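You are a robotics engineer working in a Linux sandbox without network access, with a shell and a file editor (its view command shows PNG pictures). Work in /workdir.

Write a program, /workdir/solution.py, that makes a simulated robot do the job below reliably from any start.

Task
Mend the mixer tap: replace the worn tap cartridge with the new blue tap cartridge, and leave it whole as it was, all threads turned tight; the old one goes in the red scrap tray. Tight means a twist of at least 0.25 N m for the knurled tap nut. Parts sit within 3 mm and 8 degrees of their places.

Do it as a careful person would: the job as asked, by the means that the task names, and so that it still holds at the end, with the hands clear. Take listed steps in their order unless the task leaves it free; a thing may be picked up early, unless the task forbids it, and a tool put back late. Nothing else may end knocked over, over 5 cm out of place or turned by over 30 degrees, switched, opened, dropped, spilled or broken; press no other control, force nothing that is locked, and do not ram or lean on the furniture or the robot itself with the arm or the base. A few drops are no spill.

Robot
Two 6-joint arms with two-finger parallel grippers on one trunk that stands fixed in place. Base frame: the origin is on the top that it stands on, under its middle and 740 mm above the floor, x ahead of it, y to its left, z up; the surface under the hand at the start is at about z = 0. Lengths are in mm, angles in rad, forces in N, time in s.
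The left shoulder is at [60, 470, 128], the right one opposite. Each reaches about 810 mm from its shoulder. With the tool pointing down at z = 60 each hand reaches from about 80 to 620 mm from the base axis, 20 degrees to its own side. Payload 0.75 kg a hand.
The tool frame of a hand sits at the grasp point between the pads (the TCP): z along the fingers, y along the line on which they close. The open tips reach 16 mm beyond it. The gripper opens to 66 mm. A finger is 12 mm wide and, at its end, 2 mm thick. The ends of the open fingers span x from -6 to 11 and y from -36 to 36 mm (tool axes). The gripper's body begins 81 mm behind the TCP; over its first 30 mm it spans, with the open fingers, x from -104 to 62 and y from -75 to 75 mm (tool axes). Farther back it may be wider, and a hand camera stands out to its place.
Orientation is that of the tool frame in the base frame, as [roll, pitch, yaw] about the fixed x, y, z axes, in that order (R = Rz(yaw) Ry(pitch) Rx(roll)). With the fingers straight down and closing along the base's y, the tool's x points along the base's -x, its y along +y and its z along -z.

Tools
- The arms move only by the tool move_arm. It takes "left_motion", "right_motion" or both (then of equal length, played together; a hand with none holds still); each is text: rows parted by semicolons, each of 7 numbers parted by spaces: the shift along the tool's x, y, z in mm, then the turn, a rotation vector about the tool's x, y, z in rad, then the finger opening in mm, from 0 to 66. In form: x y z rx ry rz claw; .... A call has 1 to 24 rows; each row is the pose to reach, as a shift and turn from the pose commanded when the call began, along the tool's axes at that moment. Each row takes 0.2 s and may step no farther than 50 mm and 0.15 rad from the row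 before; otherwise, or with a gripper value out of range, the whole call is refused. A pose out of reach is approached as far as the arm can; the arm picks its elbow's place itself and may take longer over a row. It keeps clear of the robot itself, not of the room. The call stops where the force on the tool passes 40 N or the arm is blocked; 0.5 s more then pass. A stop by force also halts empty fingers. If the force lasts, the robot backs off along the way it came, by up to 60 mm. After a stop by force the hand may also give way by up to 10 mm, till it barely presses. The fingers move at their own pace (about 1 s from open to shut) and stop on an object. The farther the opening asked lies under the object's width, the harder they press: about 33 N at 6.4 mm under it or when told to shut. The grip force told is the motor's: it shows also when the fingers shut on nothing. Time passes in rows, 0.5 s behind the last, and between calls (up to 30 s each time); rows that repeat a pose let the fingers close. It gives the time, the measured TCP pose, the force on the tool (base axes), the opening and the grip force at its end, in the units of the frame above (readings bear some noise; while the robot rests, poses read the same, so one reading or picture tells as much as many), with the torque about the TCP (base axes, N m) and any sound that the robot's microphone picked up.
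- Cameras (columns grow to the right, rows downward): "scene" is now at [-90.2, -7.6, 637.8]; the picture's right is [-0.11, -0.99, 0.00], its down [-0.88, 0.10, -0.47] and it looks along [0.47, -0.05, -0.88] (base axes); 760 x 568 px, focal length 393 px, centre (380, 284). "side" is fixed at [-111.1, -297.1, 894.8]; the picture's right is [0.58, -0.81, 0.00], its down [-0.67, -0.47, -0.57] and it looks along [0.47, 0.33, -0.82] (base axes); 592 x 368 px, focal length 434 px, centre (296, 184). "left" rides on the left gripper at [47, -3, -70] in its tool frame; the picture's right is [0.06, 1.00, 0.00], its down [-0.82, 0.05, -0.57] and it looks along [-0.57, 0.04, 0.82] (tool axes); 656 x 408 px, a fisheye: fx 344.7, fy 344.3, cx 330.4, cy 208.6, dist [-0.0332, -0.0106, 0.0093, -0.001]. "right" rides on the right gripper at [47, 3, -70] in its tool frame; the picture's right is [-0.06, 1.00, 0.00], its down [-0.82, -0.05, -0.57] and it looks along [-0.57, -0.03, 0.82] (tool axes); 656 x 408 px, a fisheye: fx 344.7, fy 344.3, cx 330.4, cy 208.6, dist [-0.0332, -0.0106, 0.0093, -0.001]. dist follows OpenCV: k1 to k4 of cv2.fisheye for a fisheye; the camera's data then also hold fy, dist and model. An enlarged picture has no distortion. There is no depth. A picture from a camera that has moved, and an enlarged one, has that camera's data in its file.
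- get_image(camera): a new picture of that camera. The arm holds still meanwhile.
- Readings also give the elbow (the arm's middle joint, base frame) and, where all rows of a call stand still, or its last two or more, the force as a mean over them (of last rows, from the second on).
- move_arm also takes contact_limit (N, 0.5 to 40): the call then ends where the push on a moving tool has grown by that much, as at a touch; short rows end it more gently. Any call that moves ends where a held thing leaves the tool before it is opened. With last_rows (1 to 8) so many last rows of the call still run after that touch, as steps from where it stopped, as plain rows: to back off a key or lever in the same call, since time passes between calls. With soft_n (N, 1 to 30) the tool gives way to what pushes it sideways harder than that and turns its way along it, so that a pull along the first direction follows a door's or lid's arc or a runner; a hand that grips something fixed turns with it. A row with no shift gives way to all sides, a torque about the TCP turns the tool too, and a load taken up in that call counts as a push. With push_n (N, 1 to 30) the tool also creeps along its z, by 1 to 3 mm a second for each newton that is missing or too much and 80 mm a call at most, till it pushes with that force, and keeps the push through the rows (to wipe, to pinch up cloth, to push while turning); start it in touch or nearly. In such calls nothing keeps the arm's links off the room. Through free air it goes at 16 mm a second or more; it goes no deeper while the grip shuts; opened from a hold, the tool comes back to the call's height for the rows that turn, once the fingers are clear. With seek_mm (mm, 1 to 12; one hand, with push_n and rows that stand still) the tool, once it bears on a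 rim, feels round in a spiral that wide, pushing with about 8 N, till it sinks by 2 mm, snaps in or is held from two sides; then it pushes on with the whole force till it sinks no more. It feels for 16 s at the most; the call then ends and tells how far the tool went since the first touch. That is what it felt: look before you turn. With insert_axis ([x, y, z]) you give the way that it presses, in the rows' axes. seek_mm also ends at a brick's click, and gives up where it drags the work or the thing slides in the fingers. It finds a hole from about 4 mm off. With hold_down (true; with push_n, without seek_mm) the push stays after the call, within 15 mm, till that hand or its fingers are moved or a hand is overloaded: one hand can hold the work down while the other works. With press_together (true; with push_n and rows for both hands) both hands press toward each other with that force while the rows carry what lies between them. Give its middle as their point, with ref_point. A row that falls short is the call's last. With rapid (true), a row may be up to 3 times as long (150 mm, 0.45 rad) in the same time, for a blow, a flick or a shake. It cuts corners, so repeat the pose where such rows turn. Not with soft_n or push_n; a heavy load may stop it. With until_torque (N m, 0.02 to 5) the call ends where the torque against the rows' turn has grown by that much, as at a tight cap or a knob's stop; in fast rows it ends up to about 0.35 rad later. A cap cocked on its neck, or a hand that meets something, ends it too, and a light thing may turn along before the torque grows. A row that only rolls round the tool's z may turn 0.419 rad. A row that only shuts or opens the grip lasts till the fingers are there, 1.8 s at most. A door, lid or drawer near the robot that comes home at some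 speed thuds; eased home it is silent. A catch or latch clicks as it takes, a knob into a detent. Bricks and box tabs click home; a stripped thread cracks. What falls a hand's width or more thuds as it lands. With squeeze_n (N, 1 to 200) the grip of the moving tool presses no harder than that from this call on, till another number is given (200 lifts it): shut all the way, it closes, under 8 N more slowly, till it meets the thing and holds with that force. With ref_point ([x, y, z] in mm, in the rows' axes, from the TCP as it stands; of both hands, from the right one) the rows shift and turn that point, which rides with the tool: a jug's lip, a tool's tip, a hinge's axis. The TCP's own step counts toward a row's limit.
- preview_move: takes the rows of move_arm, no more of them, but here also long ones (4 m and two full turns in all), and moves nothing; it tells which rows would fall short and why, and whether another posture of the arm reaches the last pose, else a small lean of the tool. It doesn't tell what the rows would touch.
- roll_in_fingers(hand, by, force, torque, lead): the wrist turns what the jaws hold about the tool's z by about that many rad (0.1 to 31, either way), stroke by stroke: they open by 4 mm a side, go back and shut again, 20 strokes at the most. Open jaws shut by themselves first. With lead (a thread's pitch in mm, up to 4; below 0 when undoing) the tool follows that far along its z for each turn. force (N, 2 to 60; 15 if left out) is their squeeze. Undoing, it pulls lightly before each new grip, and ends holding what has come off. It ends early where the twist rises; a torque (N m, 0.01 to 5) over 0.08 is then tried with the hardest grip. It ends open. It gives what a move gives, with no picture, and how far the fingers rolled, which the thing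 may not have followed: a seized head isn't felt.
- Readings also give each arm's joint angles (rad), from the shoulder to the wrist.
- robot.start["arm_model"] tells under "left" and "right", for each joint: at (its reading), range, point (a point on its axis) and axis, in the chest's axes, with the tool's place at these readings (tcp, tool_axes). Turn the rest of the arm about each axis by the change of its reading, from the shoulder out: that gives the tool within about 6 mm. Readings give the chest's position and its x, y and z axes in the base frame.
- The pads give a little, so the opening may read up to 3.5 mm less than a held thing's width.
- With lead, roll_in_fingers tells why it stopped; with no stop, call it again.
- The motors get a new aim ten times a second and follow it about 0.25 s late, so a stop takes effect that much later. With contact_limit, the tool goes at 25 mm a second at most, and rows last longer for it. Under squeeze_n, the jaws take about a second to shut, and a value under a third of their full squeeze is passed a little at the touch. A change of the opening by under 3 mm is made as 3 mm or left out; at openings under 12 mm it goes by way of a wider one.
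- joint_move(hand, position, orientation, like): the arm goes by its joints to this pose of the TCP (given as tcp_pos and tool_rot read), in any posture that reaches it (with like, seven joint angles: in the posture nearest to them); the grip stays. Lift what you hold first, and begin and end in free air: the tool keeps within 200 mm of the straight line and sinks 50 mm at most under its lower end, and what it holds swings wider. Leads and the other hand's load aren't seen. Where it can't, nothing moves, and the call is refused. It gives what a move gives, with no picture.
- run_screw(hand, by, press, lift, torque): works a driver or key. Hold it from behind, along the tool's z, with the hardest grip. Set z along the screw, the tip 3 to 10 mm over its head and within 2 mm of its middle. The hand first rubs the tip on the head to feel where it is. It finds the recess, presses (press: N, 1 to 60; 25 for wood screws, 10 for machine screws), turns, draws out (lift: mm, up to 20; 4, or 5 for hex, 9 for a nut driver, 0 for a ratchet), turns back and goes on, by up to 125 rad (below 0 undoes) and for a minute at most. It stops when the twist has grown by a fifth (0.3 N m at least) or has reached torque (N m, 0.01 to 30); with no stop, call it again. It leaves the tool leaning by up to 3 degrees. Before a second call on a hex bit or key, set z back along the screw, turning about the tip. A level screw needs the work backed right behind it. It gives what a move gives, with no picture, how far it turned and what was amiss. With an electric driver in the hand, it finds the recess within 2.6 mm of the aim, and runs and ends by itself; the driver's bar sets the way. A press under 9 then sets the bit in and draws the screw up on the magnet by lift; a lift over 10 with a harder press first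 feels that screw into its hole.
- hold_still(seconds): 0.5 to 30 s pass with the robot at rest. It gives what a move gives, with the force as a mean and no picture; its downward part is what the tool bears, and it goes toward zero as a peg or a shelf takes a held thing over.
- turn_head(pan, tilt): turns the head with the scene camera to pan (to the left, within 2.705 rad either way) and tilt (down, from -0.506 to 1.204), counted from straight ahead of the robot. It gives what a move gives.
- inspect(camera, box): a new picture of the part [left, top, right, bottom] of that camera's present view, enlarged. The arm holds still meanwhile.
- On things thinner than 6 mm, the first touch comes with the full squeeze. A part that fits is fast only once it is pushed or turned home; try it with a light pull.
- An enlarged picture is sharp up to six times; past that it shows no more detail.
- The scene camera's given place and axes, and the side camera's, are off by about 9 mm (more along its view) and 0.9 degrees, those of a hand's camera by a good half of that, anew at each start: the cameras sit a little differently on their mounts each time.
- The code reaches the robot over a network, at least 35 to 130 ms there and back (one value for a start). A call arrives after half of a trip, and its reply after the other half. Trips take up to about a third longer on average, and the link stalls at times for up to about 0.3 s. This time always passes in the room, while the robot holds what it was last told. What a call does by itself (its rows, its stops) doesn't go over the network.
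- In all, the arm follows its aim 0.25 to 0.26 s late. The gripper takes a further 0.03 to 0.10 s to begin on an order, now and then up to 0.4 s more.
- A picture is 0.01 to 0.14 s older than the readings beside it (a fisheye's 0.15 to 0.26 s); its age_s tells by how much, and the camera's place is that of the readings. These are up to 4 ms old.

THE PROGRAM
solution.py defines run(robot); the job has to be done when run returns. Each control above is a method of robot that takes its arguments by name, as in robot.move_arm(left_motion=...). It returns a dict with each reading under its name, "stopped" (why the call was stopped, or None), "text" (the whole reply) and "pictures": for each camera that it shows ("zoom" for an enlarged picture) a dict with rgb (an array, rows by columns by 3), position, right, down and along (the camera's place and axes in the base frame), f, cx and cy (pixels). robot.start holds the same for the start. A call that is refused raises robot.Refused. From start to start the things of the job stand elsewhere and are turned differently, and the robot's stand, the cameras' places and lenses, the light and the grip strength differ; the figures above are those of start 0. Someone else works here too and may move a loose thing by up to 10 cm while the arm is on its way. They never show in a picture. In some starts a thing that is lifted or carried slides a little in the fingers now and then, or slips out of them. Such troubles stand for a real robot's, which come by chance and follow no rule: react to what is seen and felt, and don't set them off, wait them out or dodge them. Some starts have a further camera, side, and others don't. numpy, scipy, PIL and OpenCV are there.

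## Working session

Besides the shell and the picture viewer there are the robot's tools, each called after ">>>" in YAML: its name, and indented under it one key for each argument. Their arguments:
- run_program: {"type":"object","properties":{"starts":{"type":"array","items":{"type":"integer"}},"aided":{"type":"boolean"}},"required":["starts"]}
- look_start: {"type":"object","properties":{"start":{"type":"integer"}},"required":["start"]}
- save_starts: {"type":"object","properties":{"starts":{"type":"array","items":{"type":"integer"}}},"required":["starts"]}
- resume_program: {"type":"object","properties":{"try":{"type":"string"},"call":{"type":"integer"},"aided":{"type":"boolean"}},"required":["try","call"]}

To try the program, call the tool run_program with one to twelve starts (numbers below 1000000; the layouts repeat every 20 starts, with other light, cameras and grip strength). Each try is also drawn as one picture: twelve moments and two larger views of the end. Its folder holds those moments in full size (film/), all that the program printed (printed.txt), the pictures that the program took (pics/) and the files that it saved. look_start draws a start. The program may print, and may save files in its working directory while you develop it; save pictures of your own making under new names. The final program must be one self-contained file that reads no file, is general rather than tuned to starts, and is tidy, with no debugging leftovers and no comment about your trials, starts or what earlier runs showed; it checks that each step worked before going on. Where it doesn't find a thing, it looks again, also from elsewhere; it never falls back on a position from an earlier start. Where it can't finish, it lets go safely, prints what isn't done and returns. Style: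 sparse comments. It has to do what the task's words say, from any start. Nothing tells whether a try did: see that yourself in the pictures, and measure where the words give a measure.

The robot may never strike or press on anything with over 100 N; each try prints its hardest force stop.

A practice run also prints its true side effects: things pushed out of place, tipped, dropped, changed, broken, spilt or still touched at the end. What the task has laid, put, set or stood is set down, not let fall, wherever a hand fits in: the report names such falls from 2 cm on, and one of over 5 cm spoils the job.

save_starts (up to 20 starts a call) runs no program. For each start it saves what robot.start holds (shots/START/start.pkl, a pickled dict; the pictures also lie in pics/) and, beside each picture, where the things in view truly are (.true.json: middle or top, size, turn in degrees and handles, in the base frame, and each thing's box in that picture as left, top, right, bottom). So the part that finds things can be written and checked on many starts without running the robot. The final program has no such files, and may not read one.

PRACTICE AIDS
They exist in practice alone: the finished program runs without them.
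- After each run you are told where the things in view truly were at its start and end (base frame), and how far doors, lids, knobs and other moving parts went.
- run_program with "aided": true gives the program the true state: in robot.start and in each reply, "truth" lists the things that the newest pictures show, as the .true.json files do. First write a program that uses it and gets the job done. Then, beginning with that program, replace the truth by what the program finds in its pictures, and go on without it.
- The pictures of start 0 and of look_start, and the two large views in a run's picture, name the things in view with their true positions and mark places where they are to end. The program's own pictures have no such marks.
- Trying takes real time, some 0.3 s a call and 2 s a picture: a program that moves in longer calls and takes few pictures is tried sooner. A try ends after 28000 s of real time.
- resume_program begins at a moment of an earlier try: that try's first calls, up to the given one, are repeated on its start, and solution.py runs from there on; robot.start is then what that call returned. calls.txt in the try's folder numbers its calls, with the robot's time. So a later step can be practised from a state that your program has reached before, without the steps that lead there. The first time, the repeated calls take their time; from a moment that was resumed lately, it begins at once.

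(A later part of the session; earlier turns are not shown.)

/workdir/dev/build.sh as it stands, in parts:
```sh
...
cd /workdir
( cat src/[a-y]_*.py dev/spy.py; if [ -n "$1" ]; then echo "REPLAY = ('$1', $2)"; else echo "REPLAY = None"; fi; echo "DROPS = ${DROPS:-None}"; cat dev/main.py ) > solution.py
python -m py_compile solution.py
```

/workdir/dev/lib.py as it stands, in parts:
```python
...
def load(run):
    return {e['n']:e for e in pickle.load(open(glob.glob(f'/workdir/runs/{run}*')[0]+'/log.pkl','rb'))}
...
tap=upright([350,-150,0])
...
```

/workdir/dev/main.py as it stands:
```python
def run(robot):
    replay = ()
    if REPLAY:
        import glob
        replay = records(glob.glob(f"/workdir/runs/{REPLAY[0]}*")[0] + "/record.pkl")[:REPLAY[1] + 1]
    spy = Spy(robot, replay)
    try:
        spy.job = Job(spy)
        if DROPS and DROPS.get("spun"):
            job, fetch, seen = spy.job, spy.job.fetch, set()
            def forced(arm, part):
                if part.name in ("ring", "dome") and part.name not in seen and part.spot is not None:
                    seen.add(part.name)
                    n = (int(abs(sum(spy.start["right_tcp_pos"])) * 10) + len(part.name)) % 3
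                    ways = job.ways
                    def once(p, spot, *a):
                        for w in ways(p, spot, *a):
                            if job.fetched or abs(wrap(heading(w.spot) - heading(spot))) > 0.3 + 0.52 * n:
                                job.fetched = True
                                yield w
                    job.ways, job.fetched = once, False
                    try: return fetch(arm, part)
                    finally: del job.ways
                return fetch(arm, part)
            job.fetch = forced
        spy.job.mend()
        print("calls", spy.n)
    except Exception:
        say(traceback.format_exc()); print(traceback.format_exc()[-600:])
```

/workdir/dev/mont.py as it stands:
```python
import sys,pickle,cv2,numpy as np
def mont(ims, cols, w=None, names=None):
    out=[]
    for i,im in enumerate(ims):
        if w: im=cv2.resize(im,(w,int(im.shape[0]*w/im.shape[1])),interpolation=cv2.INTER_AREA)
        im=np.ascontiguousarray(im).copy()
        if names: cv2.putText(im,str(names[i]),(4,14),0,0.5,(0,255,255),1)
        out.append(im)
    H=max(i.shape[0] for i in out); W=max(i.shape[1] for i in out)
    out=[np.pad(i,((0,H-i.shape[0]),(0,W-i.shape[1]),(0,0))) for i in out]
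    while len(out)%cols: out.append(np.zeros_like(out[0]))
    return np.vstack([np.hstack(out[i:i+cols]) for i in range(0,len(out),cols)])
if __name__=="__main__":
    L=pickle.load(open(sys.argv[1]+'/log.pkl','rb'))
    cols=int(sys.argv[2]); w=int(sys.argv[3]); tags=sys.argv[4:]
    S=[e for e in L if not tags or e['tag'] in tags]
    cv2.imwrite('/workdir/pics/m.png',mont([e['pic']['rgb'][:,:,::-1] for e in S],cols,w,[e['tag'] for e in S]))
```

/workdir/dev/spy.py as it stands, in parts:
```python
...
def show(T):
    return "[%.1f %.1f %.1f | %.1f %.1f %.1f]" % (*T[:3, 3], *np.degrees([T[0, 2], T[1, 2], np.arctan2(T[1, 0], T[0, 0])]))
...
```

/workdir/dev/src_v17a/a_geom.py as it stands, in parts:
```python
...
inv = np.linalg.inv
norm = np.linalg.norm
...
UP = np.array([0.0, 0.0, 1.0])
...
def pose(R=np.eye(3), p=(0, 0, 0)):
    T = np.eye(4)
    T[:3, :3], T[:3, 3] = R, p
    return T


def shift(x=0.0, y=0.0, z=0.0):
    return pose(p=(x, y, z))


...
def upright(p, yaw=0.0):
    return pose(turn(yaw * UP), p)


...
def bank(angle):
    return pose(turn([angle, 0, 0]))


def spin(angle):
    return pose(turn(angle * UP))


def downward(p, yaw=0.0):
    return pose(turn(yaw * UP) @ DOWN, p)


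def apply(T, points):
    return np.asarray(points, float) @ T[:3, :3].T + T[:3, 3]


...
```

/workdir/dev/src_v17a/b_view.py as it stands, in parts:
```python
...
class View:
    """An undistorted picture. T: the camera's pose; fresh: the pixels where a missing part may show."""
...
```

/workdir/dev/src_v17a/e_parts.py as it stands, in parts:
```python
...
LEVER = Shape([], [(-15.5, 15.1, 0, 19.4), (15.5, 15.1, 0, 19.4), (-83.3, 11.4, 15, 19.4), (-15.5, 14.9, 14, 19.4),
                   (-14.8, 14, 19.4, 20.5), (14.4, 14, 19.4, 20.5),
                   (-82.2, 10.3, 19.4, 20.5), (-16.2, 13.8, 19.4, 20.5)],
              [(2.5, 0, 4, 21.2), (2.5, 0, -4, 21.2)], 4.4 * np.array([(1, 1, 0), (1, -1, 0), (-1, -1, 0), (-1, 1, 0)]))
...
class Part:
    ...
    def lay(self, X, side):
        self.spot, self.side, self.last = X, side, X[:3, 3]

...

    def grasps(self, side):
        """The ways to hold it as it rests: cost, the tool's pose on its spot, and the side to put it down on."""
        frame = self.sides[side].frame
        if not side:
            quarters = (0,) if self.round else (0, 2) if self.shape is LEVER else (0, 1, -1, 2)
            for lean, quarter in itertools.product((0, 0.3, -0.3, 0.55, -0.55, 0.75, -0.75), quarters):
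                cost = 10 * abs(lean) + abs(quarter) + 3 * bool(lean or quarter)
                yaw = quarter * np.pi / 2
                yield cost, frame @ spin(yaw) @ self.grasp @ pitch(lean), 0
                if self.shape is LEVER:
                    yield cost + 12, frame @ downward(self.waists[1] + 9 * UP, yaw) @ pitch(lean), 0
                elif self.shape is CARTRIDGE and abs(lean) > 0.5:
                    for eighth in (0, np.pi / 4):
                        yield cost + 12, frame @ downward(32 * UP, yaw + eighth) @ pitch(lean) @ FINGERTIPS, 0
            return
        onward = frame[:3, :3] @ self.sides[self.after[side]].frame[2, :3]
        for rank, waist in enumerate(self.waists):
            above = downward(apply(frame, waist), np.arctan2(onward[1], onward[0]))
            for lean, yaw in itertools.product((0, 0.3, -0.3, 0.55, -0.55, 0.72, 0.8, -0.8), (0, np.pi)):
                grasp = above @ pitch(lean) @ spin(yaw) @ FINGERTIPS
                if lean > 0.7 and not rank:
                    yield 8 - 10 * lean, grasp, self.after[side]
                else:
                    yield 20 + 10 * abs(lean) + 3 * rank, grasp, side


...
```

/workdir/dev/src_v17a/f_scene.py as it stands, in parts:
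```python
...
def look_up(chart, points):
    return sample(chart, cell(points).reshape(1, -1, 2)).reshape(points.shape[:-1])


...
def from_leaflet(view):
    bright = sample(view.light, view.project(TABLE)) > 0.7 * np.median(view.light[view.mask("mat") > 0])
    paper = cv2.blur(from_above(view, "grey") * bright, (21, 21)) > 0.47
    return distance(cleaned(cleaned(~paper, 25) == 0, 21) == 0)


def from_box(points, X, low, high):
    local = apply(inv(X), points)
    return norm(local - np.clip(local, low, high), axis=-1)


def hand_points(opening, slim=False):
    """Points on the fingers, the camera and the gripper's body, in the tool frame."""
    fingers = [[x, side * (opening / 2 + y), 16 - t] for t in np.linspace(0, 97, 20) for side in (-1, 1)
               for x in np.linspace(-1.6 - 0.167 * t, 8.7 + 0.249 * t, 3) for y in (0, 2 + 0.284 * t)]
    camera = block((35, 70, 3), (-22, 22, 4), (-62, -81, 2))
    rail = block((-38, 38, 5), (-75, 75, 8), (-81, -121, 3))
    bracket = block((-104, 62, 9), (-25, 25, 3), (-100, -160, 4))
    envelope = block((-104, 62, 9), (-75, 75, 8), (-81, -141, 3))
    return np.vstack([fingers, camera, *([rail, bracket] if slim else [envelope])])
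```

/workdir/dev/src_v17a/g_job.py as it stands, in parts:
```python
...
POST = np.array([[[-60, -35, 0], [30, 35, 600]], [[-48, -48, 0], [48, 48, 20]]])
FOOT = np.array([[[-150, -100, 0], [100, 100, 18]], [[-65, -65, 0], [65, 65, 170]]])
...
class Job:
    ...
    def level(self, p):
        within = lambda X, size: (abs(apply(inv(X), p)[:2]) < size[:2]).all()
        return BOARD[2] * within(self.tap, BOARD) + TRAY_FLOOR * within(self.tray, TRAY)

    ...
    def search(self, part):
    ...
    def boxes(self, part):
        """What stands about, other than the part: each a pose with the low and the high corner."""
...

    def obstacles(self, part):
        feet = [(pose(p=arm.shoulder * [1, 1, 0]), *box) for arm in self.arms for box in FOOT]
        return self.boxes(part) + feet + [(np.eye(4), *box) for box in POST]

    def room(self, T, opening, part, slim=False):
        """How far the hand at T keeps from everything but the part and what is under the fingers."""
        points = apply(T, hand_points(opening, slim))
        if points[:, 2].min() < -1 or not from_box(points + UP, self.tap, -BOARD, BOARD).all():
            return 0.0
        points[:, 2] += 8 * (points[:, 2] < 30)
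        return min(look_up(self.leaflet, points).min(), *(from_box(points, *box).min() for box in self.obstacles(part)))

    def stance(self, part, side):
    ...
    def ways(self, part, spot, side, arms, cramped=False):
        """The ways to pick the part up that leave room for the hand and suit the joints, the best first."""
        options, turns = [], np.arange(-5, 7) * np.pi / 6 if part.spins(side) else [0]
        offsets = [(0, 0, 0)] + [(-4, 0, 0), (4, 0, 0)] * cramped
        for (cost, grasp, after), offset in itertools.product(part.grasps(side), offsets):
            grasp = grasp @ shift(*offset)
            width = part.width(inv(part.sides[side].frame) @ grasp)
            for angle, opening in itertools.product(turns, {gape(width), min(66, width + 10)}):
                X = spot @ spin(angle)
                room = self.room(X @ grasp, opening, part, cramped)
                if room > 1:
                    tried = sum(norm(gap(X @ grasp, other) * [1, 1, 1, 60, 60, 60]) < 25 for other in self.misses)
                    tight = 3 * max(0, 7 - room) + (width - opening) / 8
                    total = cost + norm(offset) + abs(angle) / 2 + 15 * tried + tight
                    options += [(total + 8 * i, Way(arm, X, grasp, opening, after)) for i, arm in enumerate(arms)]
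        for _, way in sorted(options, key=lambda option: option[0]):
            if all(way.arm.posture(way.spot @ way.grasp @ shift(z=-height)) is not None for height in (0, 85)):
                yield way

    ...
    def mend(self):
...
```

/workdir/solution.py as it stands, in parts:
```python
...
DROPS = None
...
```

```bash
cd /workdir && grep -v "^  #" runs/056_start143/log.txt | grep -n "DROP\|RECOVER\|search blue\|grasp\|on table blue\|preview" | cut -c1-170 | head -50; grep "aligned\|   tray" runs/056_start143/log.txt
```

```text
3:search blue cartridge [233.04 205.22  20.  ] 0.02 0.00 0.00 [231.8 212.3 0.0 | 0.0 0.0 -133.2] TRUE c=93 -248 40 foot=0 yaw=26 tilt=0
4:search blue cartridge [  89.62 -244.84   20.  ] 0.02 0.76 0.14 [95.0 -248.3 0.0 | 0.0 0.0 27.9] TRUE c=93 -248 40 foot=0 yaw=26 tilt=0
27:! RECOVER ring the ring slipped out of the fingers [-39.8 -245.9 46.8 | 0.5 2.0 -179.8]
29:   grasp right [0.0 0.0 0.0 | 0.0 0.0 0.0] 0 0 45.0
54:   grasp left [0.0 0.0 0.0 | 0.0 0.0 0.0] 0 0 30
64:   grasp right [0.0 0.0 0.0 | 0.0 0.0 0.0] 0 0 30
65:   on table blue cartridge [99.0 -249.8 0.6 | -0.3 -0.4 24.6] 0.83 TRUE c=93 -248 40 foot=0 yaw=26 tilt=0
67:   on table blue cartridge [99.3 -253.1 -1.4 | -0.5 -0.1 25.4] 0.76 TRUE c=93 -248 40 foot=0 yaw=26 tilt=0
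68:   on table blue cartridge [99.4 -253.5 -1.2 | -0.5 -0.2 25.5] 0.8 TRUE c=93 -248 40 foot=0 yaw=26 tilt=0
70:! DROP blue cartridge [-39.6 -69.6 201.8 | 0.3 -0.8 -172.0] 0.45
71:! RECOVER blue cartridge the blue cartridge slipped out of the fingers [-45.8 -69.2 222.5 | -24.0 -6.4 -171.4]
74:search blue cartridge [ 153.57 -148.81   20.  ] 0.02 0.13 0.45 [172.2 -145.1 0.0 | 0.0 0.0 -160.3] TRUE c=134 -156 16 foot=-4 yaw=-161 tilt=90
75:search blue cartridge [ 153.57 -148.81   20.  ] 0.15 0.08 0.33 [170.2 -133.1 14.1 | -1.2 -29.0 -154.6] TRUE c=134 -156 16 foot=-4 yaw=-161 tilt=90
76:search blue cartridge [ 130.19 -151.22   20.  ] 0.02 0.13 0.45 [172.5 -145.3 0.0 | 0.0 0.0 -160.2] TRUE c=134 -156 16 foot=-4 yaw=-161 tilt=90
77:search blue cartridge [ 179.04 -275.84   20.  ] 0.02 0.00 0.00 [181.2 -281.0 0.0 | 0.0 0.0 -174.0] TRUE c=134 -156 16 foot=-4 yaw=-161 tilt=90
78:search blue cartridge [375.46 -59.53  20.  ] 0.02 0.00 0.00 [380.0 -58.1 0.0 | 0.0 0.0 -100.6] TRUE c=134 -156 16 foot=-4 yaw=-161 tilt=90
79:search blue cartridge [197.21 260.74  20.  ] 0.02 0.00 0.00 [179.0 280.4 4.0 | 0.0 0.0 -121.7] TRUE c=134 -156 16 foot=-4 yaw=-161 tilt=90
80:search blue cartridge [ 153.57 -148.81   20.  ] 0.02 0.13 0.43 [172.2 -145.2 0.0 | 0.0 0.0 -160.3] TRUE c=134 -156 16 foot=-4 yaw=-161 tilt=90
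81:search blue cartridge [ 153.57 -148.81   20.  ] 0.15 0.10 0.31 [170.1 -133.3 14.1 | -1.3 -28.3 -154.8] TRUE c=134 -156 16 foot=-4 yaw=-161 tilt=90
82:search blue cartridge [178.33 204.8   20.  ] 0.02 0.00 0.00 [143.8 211.2 0.0 | 0.0 0.0 -149.0] TRUE c=134 -156 16 foot=-4 yaw=-161 tilt=90
83:! RECOVER blue cartridge the blue cartridge is out of reach [40.1 -366.9 293.3 | -0.6 0.3 179.9]
86:search blue cartridge [ 153.64 -148.76   20.  ] 0.02 0.13 0.46 [172.1 -145.1 0.0 | 0.0 0.0 -160.3] TRUE c=134 -156 16 foot=-4 yaw=-161 tilt=90
87:search blue cartridge [ 153.64 -148.76   20.  ] 0.15 0.08 0.36 [170.9 -134.5 13.5 | -3.9 -23.9 -154.8] TRUE c=134 -156 16 foot=-4 yaw=-161 tilt=90
88:search blue cartridge [ 130.57 -150.99   20.  ] 0.02 0.13 0.50 [172.2 -145.1 0.0 | 0.0 0.0 -160.3] TRUE c=134 -156 16 foot=-4 yaw=-161 tilt=90
89:search blue cartridge [ 102.99 -226.58   20.  ] 0.02 0.00 0.00 [85.6 -184.4 0.0 | 0.0 0.0 64.3] TRUE c=134 -156 16 foot=-4 yaw=-161 tilt=90
90:search blue cartridge [ 179.67 -275.59   20.  ] 0.02 0.00 0.00 [179.3 -281.8 0.0 | 0.0 0.0 -163.3] TRUE c=134 -156 16 foot=-4 yaw=-161 tilt=90
91:search blue cartridge [  90.44 -274.4    20.  ] 0.02 0.00 0.00 [83.0 -262.0 0.0 | 0.0 0.0 -140.0] TRUE c=134 -156 16 foot=-4 yaw=-161 tilt=90
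92:search blue cartridge [ 153.64 -148.76   20.  ] 0.02 0.13 0.41 [172.2 -145.1 0.0 | 0.0 0.0 -160.4] TRUE c=134 -156 16 foot=-4 yaw=-161 tilt=90
93:search blue cartridge [ 153.64 -148.76   20.  ] 0.15 0.08 0.28 [170.5 -133.7 13.8 | -2.5 -26.6 -154.7] TRUE c=134 -156 16 foot=-4 yaw=-161 tilt=90
94:! RECOVER blue cartridge the blue cartridge is out of reach [38.1 -366.0 291.1 | -0.9 1.0 179.7]
97:search blue cartridge [ 153.64 -148.76   20.  ] 0.02 0.13 0.45 [172.3 -145.2 0.0 | 0.0 0.0 -160.3] TRUE c=134 -156 16 foot=-4 yaw=-161 tilt=90
98:search blue cartridge [ 153.64 -148.76   20.  ] 0.15 0.08 0.34 [168.2 -139.1 9.2 | 0.7 -12.9 -158.8] TRUE c=134 -156 16 foot=-4 yaw=-161 tilt=90
99:search blue cartridge [ 130.15 -150.95   20.  ] 0.02 0.15 0.46 [172.4 -145.2 0.0 | 0.0 0.0 -160.2] TRUE c=134 -156 16 foot=-4 yaw=-161 tilt=90
100:search blue cartridge [ 179.33 -275.6    20.  ] 0.02 0.00 0.00 [181.4 -281.2 0.0 | 0.0 0.0 -157.1] TRUE c=134 -156 16 foot=-4 yaw=-161 tilt=90
101:search blue cartridge [375.37 -59.63  20.  ] 0.02 0.00 0.00 [379.2 -57.9 0.0 | 0.0 0.0 79.7] TRUE c=134 -156 16 foot=-4 yaw=-161 tilt=90
102:search blue cartridge [197.55 260.82  20.  ] 0.02 0.00 0.00 [180.9 276.8 4.0 | 0.0 0.0 -121.5] TRUE c=134 -156 16 foot=-4 yaw=-161 tilt=90
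103:search blue cartridge [ 153.64 -148.76   20.  ] 0.02 0.13 0.43 [172.3 -145.1 0.0 | 0.0 0.0 -160.3] TRUE c=134 -156 16 foot=-4 yaw=-161 tilt=90
104:search blue cartridge [ 153.64 -148.76   20.  ] 0.15 0.11 0.31 [170.4 -134.1 13.7 | -2.8 -25.5 -155.0] TRUE c=134 -156 16 foot=-4 yaw=-161 tilt=90
105:search blue cartridge [186.31 204.55  20.  ] 0.02 0.00 0.00 [144.6 206.8 0.0 | 0.0 0.0 139.8] TRUE c=134 -156 16 foot=-4 yaw=-161 tilt=90
106:! RECOVER blue cartridge the blue cartridge is out of reach [41.0 -364.3 295.8 | -0.8 0.7 -179.9]
109:search blue cartridge [ 153.57 -148.81   20.  ] 0.02 0.14 0.45 [172.2 -145.1 0.0 | 0.0 0.0 -160.3] TRUE c=134 -156 16 foot=-4 yaw=-161 tilt=90
110:search blue cartridge [ 153.57 -148.81   20.  ] 0.15 0.07 0.34 [170.6 -134.2 13.7 | -3.3 -24.9 -154.8] TRUE c=134 -156 16 foot=-4 yaw=-161 tilt=90
111:search blue cartridge [ 130.04 -150.98   20.  ] 0.02 0.13 0.48 [172.3 -145.1 0.0 | 0.0 0.0 -160.3] TRUE c=134 -156 16 foot=-4 yaw=-161 tilt=90
112:search blue cartridge [ 179.93 -275.6    20.  ] 0.02 0.00 0.00 [180.1 -279.9 0.0 | 0.0 0.0 152.0] TRUE c=134 -156 16 foot=-4 yaw=-161 tilt=90
113:search blue cartridge [375.46 -59.53  20.  ] 0.02 0.00 0.00 [379.6 -58.2 0.0 | 0.0 0.0 -74.3] TRUE c=134 -156 16 foot=-4 yaw=-161 tilt=90
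114:search blue cartridge [197.59 261.13  20.  ] 0.02 0.00 0.00 [179.4 277.9 4.0 | 0.0 0.0 -121.7] TRUE c=134 -156 16 foot=-4 yaw=-161 tilt=90
115:search blue cartridge [ 153.57 -148.81   20.  ] 0.02 0.14 0.41 [172.2 -145.1 0.0 | 0.0 0.0 -160.4] TRUE c=134 -156 16 foot=-4 yaw=-161 tilt=90
116:search blue cartridge [ 153.57 -148.81   20.  ] 0.15 0.08 0.29 [169.0 -134.7 13.8 | 0.2 -23.1 -156.8] TRUE c=134 -156 16 foot=-4 yaw=-161 tilt=90
117:! RECOVER blue cartridge the blue cartridge is out of reach [40.2 -362.9 293.4 | -0.4 1.0 179.8]
120:search blue cartridge [ 153.54 -148.76   20.  ] 0.02 0.13 0.45 [172.1 -145.1 0.0 | 0.0 0.0 -160.3] TRUE c=134 -156 16 foot=-4 yaw=-161 tilt=90
   aligned [-0.82 14.34 -0.  ] -15 0 [239.4 -44.5 0.0 | 0.0 0.0 0.1]
   tray [207.19 290.16   0.  ] [200. 296.   0.] 60.0
```

```bash
cd /workdir && cat > dev/z1.py <<'EOF'
exec(open('/workdir/dev/lib.py').read())
say=lambda *a:None
import re
class Fake:
    Refused=RuntimeError
def setup(run):
    d=glob.glob(f'/workdir/runs/{run}*')[0]; R=[]
    with open(d+'/record.pkl','rb') as h:
        for i in range(32): R.append(pickle.load(h))
    f=Fake(); f.start=R[0]; job=Job(f); job.tap=R[31]['tap']; job.tray=job.tap@shift(-30,330,0)
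    vs=[View(e['reply']['pictures']['scene']) for e in R[1:] if e['name']=='get_image'][2:5]
    job.leaflet=np.min([from_leaflet(v) for v in vs],0)
    L=open(d+'/log.txt').read()
    spots={}
    for name in ('lever','dome','ring','nut'):
        m=re.search(f'TAKE OFF {name}.*?   down \\[(\\S+) (\\S+)',L,re.S); spots[name]=upright([float(m[1]),float(m[2]),0])
    m=re.search(r'search blue cartridge.* 0\.[6-9]\d 0\.\d\d \[(\S+) (\S+)',L); spots['blue cartridge']=upright([float(m[1]),float(m[2]),0])
    return job,spots
def has(job,part):
    return any(next(job.ways(part,part.spot,part.side,job.arms,t),None) is not None for t in (False,True))
if __name__=='__main__':
  rng=np.random.default_rng(0); tot=collections.Counter()
  for run in ['057_start%d'%s for s in (146,148,150,151,153,154,156,158)]:
    job,spots=setup(run); P={p.name:p for p in job.parts}
    for name,present in (('blue cartridge',('lever','dome','ring','nut')),('nut',('lever','dome','ring')),('ring',('lever','dome')),('dome',('lever',))):
        part=P[name]
        for p in job.parts: p.spot=None
        for n in present: P[n].lay(spots[n],0)
        job.stack=[]
        k=0
        while k<8:
            t=rng.random(); c=spots[name][:3,3]*t+job.tap[:3,3]*(1-t)+rng.normal(size=3)*[30,30,0]
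            side=1 if name.endswith('cartridge') else int(rng.choice([0,1] if name=='ring' else [0,1,2]))
            X=upright(c*[1,1,0],rng.uniform(-3.14,3.14)); sh=part.sides[side]; X=X@pose(p=-(sh.points.min(0)+sh.points.max(0))/2*[1,1,0])
            lv={job.level(q) for q in apply(X,sh.points[::20])}
            if len(lv)>1: continue
            X[2,3]=lv.pop(); pts=apply(X,sh.points)
            if min(from_box(pts+UP,*b).min() for b in job.boxes(part)[1:])<0.5: continue
            k+=1; part.lay(X,side); tot[name,'n']+=1
            if not has(job,part):
                tot[name,'none']+=1; near=sorted(present,key=lambda n:from_box(pts,P[n].spot,P[n].sides[0].points.min(0),P[n].sides[0].points.max(0)).min())
                fixed=0
                for j,n in enumerate(near[:2]):
                    P[n].spot=None
                    if has(job,part): fixed=j+1; break
                for n in present: P[n].lay(spots[n],0)
                tot[name,'fixed',fixed]+=1
                print(run[-3:],name,side,apply(inv(job.tap),c).round(),'fixed by',near[:fixed],flush=True)
  print(sorted(tot.items(),key=str))
EOF
time python dev/z1.py
```

```text
146 blue cartridge 1 [ 41. -23.   0.] fixed by []
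146 blue cartridge 1 [-20. -89.   0.] fixed by []
146 blue cartridge 1 [  7. -47.   0.] fixed by []
146 blue cartridge 1 [ 91. -10.   0.] fixed by []
146 ring 1 [-84. -84.   0.] fixed by []
146 ring 1 [-51. -30.   0.] fixed by []
146 ring 1 [ 38. -38.   0.] fixed by []
148 nut 1 [ -67. -112.    0.] fixed by ['lever']
148 ring 1 [-127.  -33.    0.] fixed by []
150 blue cartridge 1 [-14. -95.   0.] fixed by []
150 nut 2 [ 166. -183.    0.] fixed by ['dome']
150 nut 1 [  91. -136.    0.] fixed by []
150 ring 0 [  77. -100.    0.] fixed by []
151 ring 1 [ 43. -93.   0.] fixed by []
151 ring 1 [ 48. -13.   0.] fixed by []
153 blue cartridge 1 [-20. -49.   0.] fixed by []
153 blue cartridge 1 [-23. -50.   0.] fixed by []
154 ring 0 [-101.   18.    0.] fixed by ['dome']
154 ring 1 [-118.   37.    0.] fixed by ['dome']
154 ring 1 [-164.   10.    0.] fixed by ['dome']
156 ring 1 [-88. -78.   0.] fixed by []
156 ring 1 [-158. -129.    0.] fixed by ['lever']
[(('blue cartridge', 'fixed', 0), 7), (('blue cartridge', 'n'), 64), (('blue cartridge', 'none'), 7), (('dome', 'n'), 64), (('nut', 'fixed', 0), 1), (('nut', 'fixed', 1), 2), (('nut', 'n'), 64), (('nut', 'none'), 3), (('ring', 'fixed', 0), 8), (('ring', 'fixed', 1), 4), (('ring', 'n'), 64), (('ring', 'none'), 12)]
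real	1m50.654s
user	1m49.197s
sys	0m0.967s
```

```bash
cd /workdir && python - <<'EOF'
p='src/e_parts.py'; s=open(p).read()
s=s.replace('''    def grasps(self, side):
''','''    def grasps(self, side, cramped):
''')
s=s.replace('''        for rank, waist in enumerate(self.waists):
            above = downward(apply(frame, waist), np.arctan2(onward[1], onward[0]))
''','''        rolls = (0, 0.3, -0.3) if cramped and side == 1 and self.shape is not LEVER else (0,)
        for (rank, waist), roll in itertools.product(enumerate(self.waists), rolls):
            above = downward(apply(frame, waist), np.arctan2(onward[1], onward[0])) @ bank(roll)
''')
s=s.replace('''                    yield 8 - 10 * lean, grasp, self.after[side]
                else:
                    yield 20 + 10 * abs(lean) + 3 * rank, grasp, side
''','''                    yield 8 - 10 * lean + 80 * abs(roll), grasp, self.after[side]
                else:
                    yield 20 + 10 * abs(lean) + 3 * rank + 15 * abs(roll), grasp, side
''')
open(p,'w').write(s)
p='src/f_scene.py'; s=open(p).read()
s=s.replace('''def hand_points(''','''def rounded(X, low, high):
    """A box with a square base stands for a round thing, which four narrower boxes fit more closely."""
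    if norm(np.r_[-low[:2], high[1]] - high[0]) > 1:
        return [(X, low, high)]
    return [(X @ spin(a), low * [1, 0.42, 1], high * [1, 0.42, 1]) for a in np.arange(4) * np.pi / 4]


def hand_points(''')
open(p,'w').write(s)
p='src/g_job.py'; s=open(p).read()
s=s.replace('''        return min(look_up(self.leaflet, points).min(), *(from_box(points, *box).min() for box in self.obstacles(part)))
''','''        boxes = self.obstacles(part) if not slim else [b for box in self.obstacles(part) for b in rounded(*box)]
        return min(look_up(self.leaflet, points).min(), *(from_box(points, *box).min() for box in boxes))
''')
s=s.replace("part.grasps(side), offsets","part.grasps(side, cramped), offsets")
open(p,'w').write(s)
EOF
time python dev/z1.py
```

```text
146 blue cartridge 1 [ 41. -23.   0.] fixed by []
146 blue cartridge 1 [-20. -89.   0.] fixed by []
146 blue cartridge 1 [ 91. -10.   0.] fixed by []
146 ring 1 [-51. -30.   0.] fixed by []
146 ring 1 [ 38. -38.   0.] fixed by []
150 nut 2 [ 166. -183.    0.] fixed by ['dome']
150 nut 1 [  91. -136.    0.] fixed by []
150 ring 0 [  77. -100.    0.] fixed by []
151 ring 1 [ 43. -93.   0.] fixed by []
151 ring 1 [ 48. -13.   0.] fixed by []
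154 ring 0 [-101.   18.    0.] fixed by ['dome']
156 ring 1 [-88. -78.   0.] fixed by []
156 ring 1 [-158. -129.    0.] fixed by ['lever']
[(('blue cartridge', 'fixed', 0), 3), (('blue cartridge', 'n'), 64), (('blue cartridge', 'none'), 3), (('dome', 'n'), 64), (('nut', 'fixed', 0), 1), (('nut', 'fixed', 1), 1), (('nut', 'n'), 64), (('nut', 'none'), 2), (('ring', 'fixed', 0), 6), (('ring', 'fixed', 1), 2), (('ring', 'n'), 64), (('ring', 'none'), 8)]
real	2m37.338s
user	2m35.799s
sys	0m0.906s
```

```bash
cd /workdir && python - <<'EOF'
p='src/g_job.py'; s=open(p).read()
s=s.replace('''        boxes = self.obstacles(part) if not slim else [b for box in self.obstacles(part) for b in rounded(*box)]
        return min(look_up(self.leaflet, points).min(), *(from_box(points, *box).min() for box in boxes))
''','''        gaps = [from_box(points, *box).min() for box in self.obstacles(part, slim)]
        return min(look_up(self.leaflet, points).min(), *gaps)
''')
s=s.replace('''    def obstacles(self, part):
        feet = [(pose(p=arm.shoulder * [1, 1, 0]), *box) for arm in self.arms for box in FOOT]
        return self.boxes(part) + feet + [(np.eye(4), *box) for box in POST]
''','''    def obstacles(self, part, slim=False):
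        things = [piece for box in self.boxes(part) for piece in (rounded(*box) if slim else [box])]
        feet = [(pose(p=arm.shoulder * [1, 1, 0]), *box) for arm in self.arms for box in FOOT]
        return things + feet + [(np.eye(4), *box) for box in POST]
''')
open(p,'w').write(s)
p='dev/main.py'; s=open(p).read()
s=s.replace('''        spy.job.mend()''','''        if DROPS and DROPS.get("bank"):
            job2, ways2, done = spy.job, spy.job.ways, set()
            def banked(p, spot, side, arms, cramped=False):
                if side == 1 and p.shape is not LEVER and len(arms) == 2 and p.name not in done:
                    if not cramped: return
                    for w in ways2(p, spot, side, arms, True):
                        if abs(w.grasp[2, 1]) > 0.2:
                            done.add(p.name); say("! BANKED", p.name, show(w.grasp)); yield w
                yield from ways2(p, spot, side, arms, cramped)
            job2.ways = banked
        spy.job.mend()''')
open(p,'w').write(s)
EOF
DROPS='{"all":0,"cartridge":0.45,"nut":0.25,"dome":0.2,"tip":0.45,"bank":1}' bash dev/build.sh; awk 'length>120' src/*.py | grep -v "say("
```

```text
(no output)
```

>>> run_program:
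  starts: [143,159,160,161,162,163,164,165]
  aided: true

```text
start 143: the program ran to its end; ended at 721 s after 571 calls; force stops 0; side effects: none; picture: runs/058_start143/film.png
truly, at the start (base frame, mm): blue tap cartridge middle [104.0, -254.0, 40.0], turned -64.0 degrees; chrome dome middle [250.0, -50.0, 131.0], turned -90.0 degrees; mixer lever middle [215.0, -50.0, 178.0], turned -90.0 degrees; red scrap tray top [220.0, 280.0, 4.0], turned -90.0 degrees; mixer tap leaflet middle [470.0, -128.0, 133.0], turned -103.0 degrees; red scrap tray middle [220.0, 280.0, 13.0], turned -90.0 degrees
truly, at the end (base frame, mm): blue tap cartridge middle [248.0, -50.0, 140.0], turned -90.0 degrees; chrome dome middle [250.0, -50.0, 131.0], turned -90.0 degrees; mixer lever middle [215.0, -50.0, 178.0], turned -90.0 degrees; worn tap cartridge middle [210.0, 296.0, 44.0], turned -90.0 degrees; red scrap tray top [220.0, 280.0, 4.0], turned -90.0 degrees; red scrap tray middle [220.0, 280.0, 13.0], turned -90.0 degrees; mixer tap leaflet middle [470.0, -128.0, 133.0], turned -103.0 degrees
The tap is mended and the worn cartridge is in the tray.
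calls 571

start 159: the program ran to its end; ended at 617 s after 487 calls; force stops 0; side effects: none; picture: runs/058_start159/film.png
truly, at the start (base frame, mm): blue tap cartridge middle [186.0, -234.0, 40.0], turned 33.0 degrees; chrome dome middle [250.0, -50.0, 131.0], turned -90.0 degrees; mixer lever middle [216.0, -50.0, 178.0], turned -90.0 degrees; red scrap tray top [220.0, 280.0, 4.0], turned -90.0 degrees; mixer tap leaflet middle [503.0, -92.0, 133.0], turned -84.0 degrees; red scrap tray middle [220.0, 280.0, 13.0], turned -90.0 degrees
truly, at the end (base frame, mm): blue tap cartridge middle [248.0, -50.0, 140.0], turned -89.0 degrees; chrome dome middle [250.0, -49.0, 131.0], turned -90.0 degrees; mixer lever middle [216.0, -50.0, 178.0], turned -90.0 degrees; worn tap cartridge middle [210.0, 290.0, 44.0], turned -90.0 degrees; red scrap tray top [220.0, 280.0, 4.0], turned -90.0 degrees; red scrap tray middle [220.0, 280.0, 13.0], turned -90.0 degrees; mixer tap leaflet middle [503.0, -92.0, 133.0], turned -84.0 degrees
The tap is mended and the worn cartridge is in the tray.
calls 487

start 160: the program ran to its end; ended at 671 s after 579 calls; force stops 0; side effects: none; picture: runs/058_start160/film.png
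truly, at the start (base frame, mm): blue tap cartridge middle [213.0, -172.0, 40.0], turned -172.0 degrees; chrome dome middle [350.0, -150.0, 131.0], turned -90.0 degrees; mixer lever middle [315.0, -150.0, 178.0], turned -90.0 degrees; red scrap tray top [320.0, 180.0, 4.0], turned -90.0 degrees; red scrap tray middle [320.0, 180.0, 13.0], turned -90.0 degrees
truly, at the end (base frame, mm): blue tap cartridge middle [348.0, -150.0, 140.0], turned -89.0 degrees; chrome dome middle [350.0, -149.0, 131.0], turned -89.0 degrees; mixer lever middle [316.0, -150.0, 178.0], turned -89.0 degrees; worn tap cartridge middle [312.0, 192.0, 44.0], turned -89.0 degrees; red scrap tray top [320.0, 180.0, 4.0], turned -90.0 degrees; red scrap tray middle [320.0, 180.0, 13.0], turned -90.0 degrees
The tap is mended and the worn cartridge is in the tray.
calls 579

start 161: the program ran to its end; ended at 312 s after 223 calls; force stops 0; side effects: bt worn is still touched; picture: runs/058_start161/film.png
truly, at the start (base frame, mm): blue tap cartridge middle [260.0, -246.0, 40.0], turned 42.0 degrees; chrome dome middle [300.0, -100.0, 131.0], turned -90.0 degrees; mixer lever middle [265.0, -100.0, 178.0], turned -90.0 degrees; red scrap tray top [270.0, 230.0, 4.0], turned -90.0 degrees; mixer tap leaflet middle [497.0, 7.0, 133.0], turned -94.0 degrees; red scrap tray middle [270.0, 230.0, 13.0], turned -90.0 degrees
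truly, at the end (base frame, mm): blue tap cartridge middle [260.0, -246.0, 40.0], turned 42.0 degrees; knurled tap nut middle [349.0, -329.0, 14.0], turned -150.0 degrees; hot limit ring middle [124.0, -135.0, 5.0], turned -90.0 degrees; chrome dome middle [120.0, -51.0, 31.0], turned -90.0 degrees; mixer lever middle [130.0, -208.0, 7.0], turned -90.0 degrees; worn tap cartridge middle [242.0, 424.0, 294.0], turned -89.0 degrees; red scrap tray top [270.0, 230.0, 4.0], turned -90.0 degrees; red scrap tray middle [270.0, 230.0, 13.0], turned -90.0 degrees
Stopped: there is no room for the worn cartridge. Not done: put the worn cartridge in the tray; fit the blue cartridge; fit the nut; fit the ring; fit the dome; fit the lever
calls 223

start 162: the program ran to its end; ended at 614 s after 512 calls; force stops 0; side effects: none; picture: runs/058_start162/film.png
truly, at the start (base frame, mm): blue tap cartridge middle [174.0, -222.0, 40.0], turned 169.0 degrees; chrome dome middle [200.0, -100.0, 131.0], turned -90.0 degrees; mixer lever middle [166.0, -100.0, 178.0], turned -90.0 degrees; red scrap tray top [170.0, 230.0, 4.0], turned -90.0 degrees; mixer tap leaflet middle [433.0, -46.0, 133.0], turned -93.0 degrees; red scrap tray middle [170.0, 230.0, 13.0], turned -90.0 degrees
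truly, at the end (base frame, mm): blue tap cartridge middle [198.0, -99.0, 140.0], turned -90.0 degrees; chrome dome middle [200.0, -99.0, 131.0], turned -90.0 degrees; mixer lever middle [166.0, -100.0, 178.0], turned -90.0 degrees; worn tap cartridge middle [159.0, 244.0, 44.0], turned 91.0 degrees; red scrap tray top [170.0, 230.0, 4.0], turned -90.0 degrees; red scrap tray middle [170.0, 230.0, 13.0], turned -90.0 degrees
The tap is mended and the worn cartridge is in the tray.
calls 512

start 163: the program ran to its end; ended at 768 s after 641 calls; force stops 0; side effects: none; picture: runs/058_start163/film.png
truly, at the start (base frame, mm): blue tap cartridge middle [104.0, -254.0, 40.0], turned -64.0 degrees; chrome dome middle [250.0, -50.0, 131.0], turned -90.0 degrees; mixer lever middle [216.0, -50.0, 178.0], turned -90.0 degrees; red scrap tray top [220.0, 280.0, 4.0], turned -90.0 degrees; mixer tap leaflet middle [471.0, -128.0, 133.0], turned -103.0 degrees; red scrap tray middle [220.0, 280.0, 13.0], turned -90.0 degrees
truly, at the end (base frame, mm): blue tap cartridge middle [248.0, -49.0, 140.0], turned -90.0 degrees; chrome dome middle [250.0, -51.0, 131.0], turned -90.0 degrees; mixer lever middle [216.0, -50.0, 178.0], turned -91.0 degrees; worn tap cartridge middle [212.0, 296.0, 44.0], turned -91.0 degrees; red scrap tray top [220.0, 280.0, 4.0], turned -90.0 degrees; red scrap tray middle [220.0, 280.0, 13.0], turned -90.0 degrees; mixer tap leaflet middle [472.0, -128.0, 133.0], turned -103.0 degrees
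The tap is mended and the worn cartridge is in the tray.
calls 641

start 164: the program ran to its end; ended at 730 s after 584 calls; force stops 0; side effects: none; picture: runs/058_start164/film.png
truly, at the start (base frame, mm): blue tap cartridge middle [119.0, -328.0, 40.0], turned -171.0 degrees; chrome dome middle [250.0, -50.0, 131.0], turned -90.0 degrees; mixer lever middle [216.0, -50.0, 178.0], turned -90.0 degrees; red scrap tray top [220.0, 280.0, 4.0], turned -90.0 degrees; mixer tap leaflet middle [470.0, 3.0, 133.0], turned -88.0 degrees; red scrap tray middle [220.0, 280.0, 13.0], turned -90.0 degrees
truly, at the end (base frame, mm): blue tap cartridge middle [248.0, -50.0, 140.0], turned -90.0 degrees; chrome dome middle [250.0, -50.0, 131.0], turned -90.0 degrees; mixer lever middle [216.0, -50.0, 178.0], turned -90.0 degrees; worn tap cartridge middle [215.0, 295.0, 44.0], turned -91.0 degrees; red scrap tray top [220.0, 280.0, 4.0], turned -90.0 degrees; red scrap tray middle [220.0, 280.0, 13.0], turned -90.0 degrees
The tap is mended and the worn cartridge is in the tray.
calls 584

start 165: the program ran to its end; ended at 933 s after 763 calls; force stops 0; side effects: none; picture: runs/058_start165/film.png
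truly, at the start (base frame, mm): blue tap cartridge middle [127.0, -115.0, 40.0], turned 137.0 degrees; chrome dome middle [250.0, -150.0, 131.0], turned -90.0 degrees; mixer lever middle [215.0, -150.0, 178.0], turned -90.0 degrees; red scrap tray top [220.0, 180.0, 4.0], turned -90.0 degrees; mixer tap leaflet middle [474.0, -280.0, 133.0], turned -100.0 degrees; red scrap tray middle [220.0, 180.0, 13.0], turned -90.0 degrees
truly, at the end (base frame, mm): blue tap cartridge middle [248.0, -150.0, 140.0], turned -91.0 degrees; chrome dome middle [250.0, -150.0, 131.0], turned -89.0 degrees; mixer lever middle [215.0, -150.0, 178.0], turned -90.0 degrees; worn tap cartridge middle [216.0, 198.0, 44.0], turned -92.0 degrees; red scrap tray top [220.0, 180.0, 4.0], turned -90.0 degrees; mixer tap leaflet middle [474.0, -280.0, 133.0], turned -100.0 degrees; red scrap tray middle [220.0, 180.0, 13.0], turned -90.0 degrees
The tap is mended and the worn cartridge is in the tray.
calls 763
```

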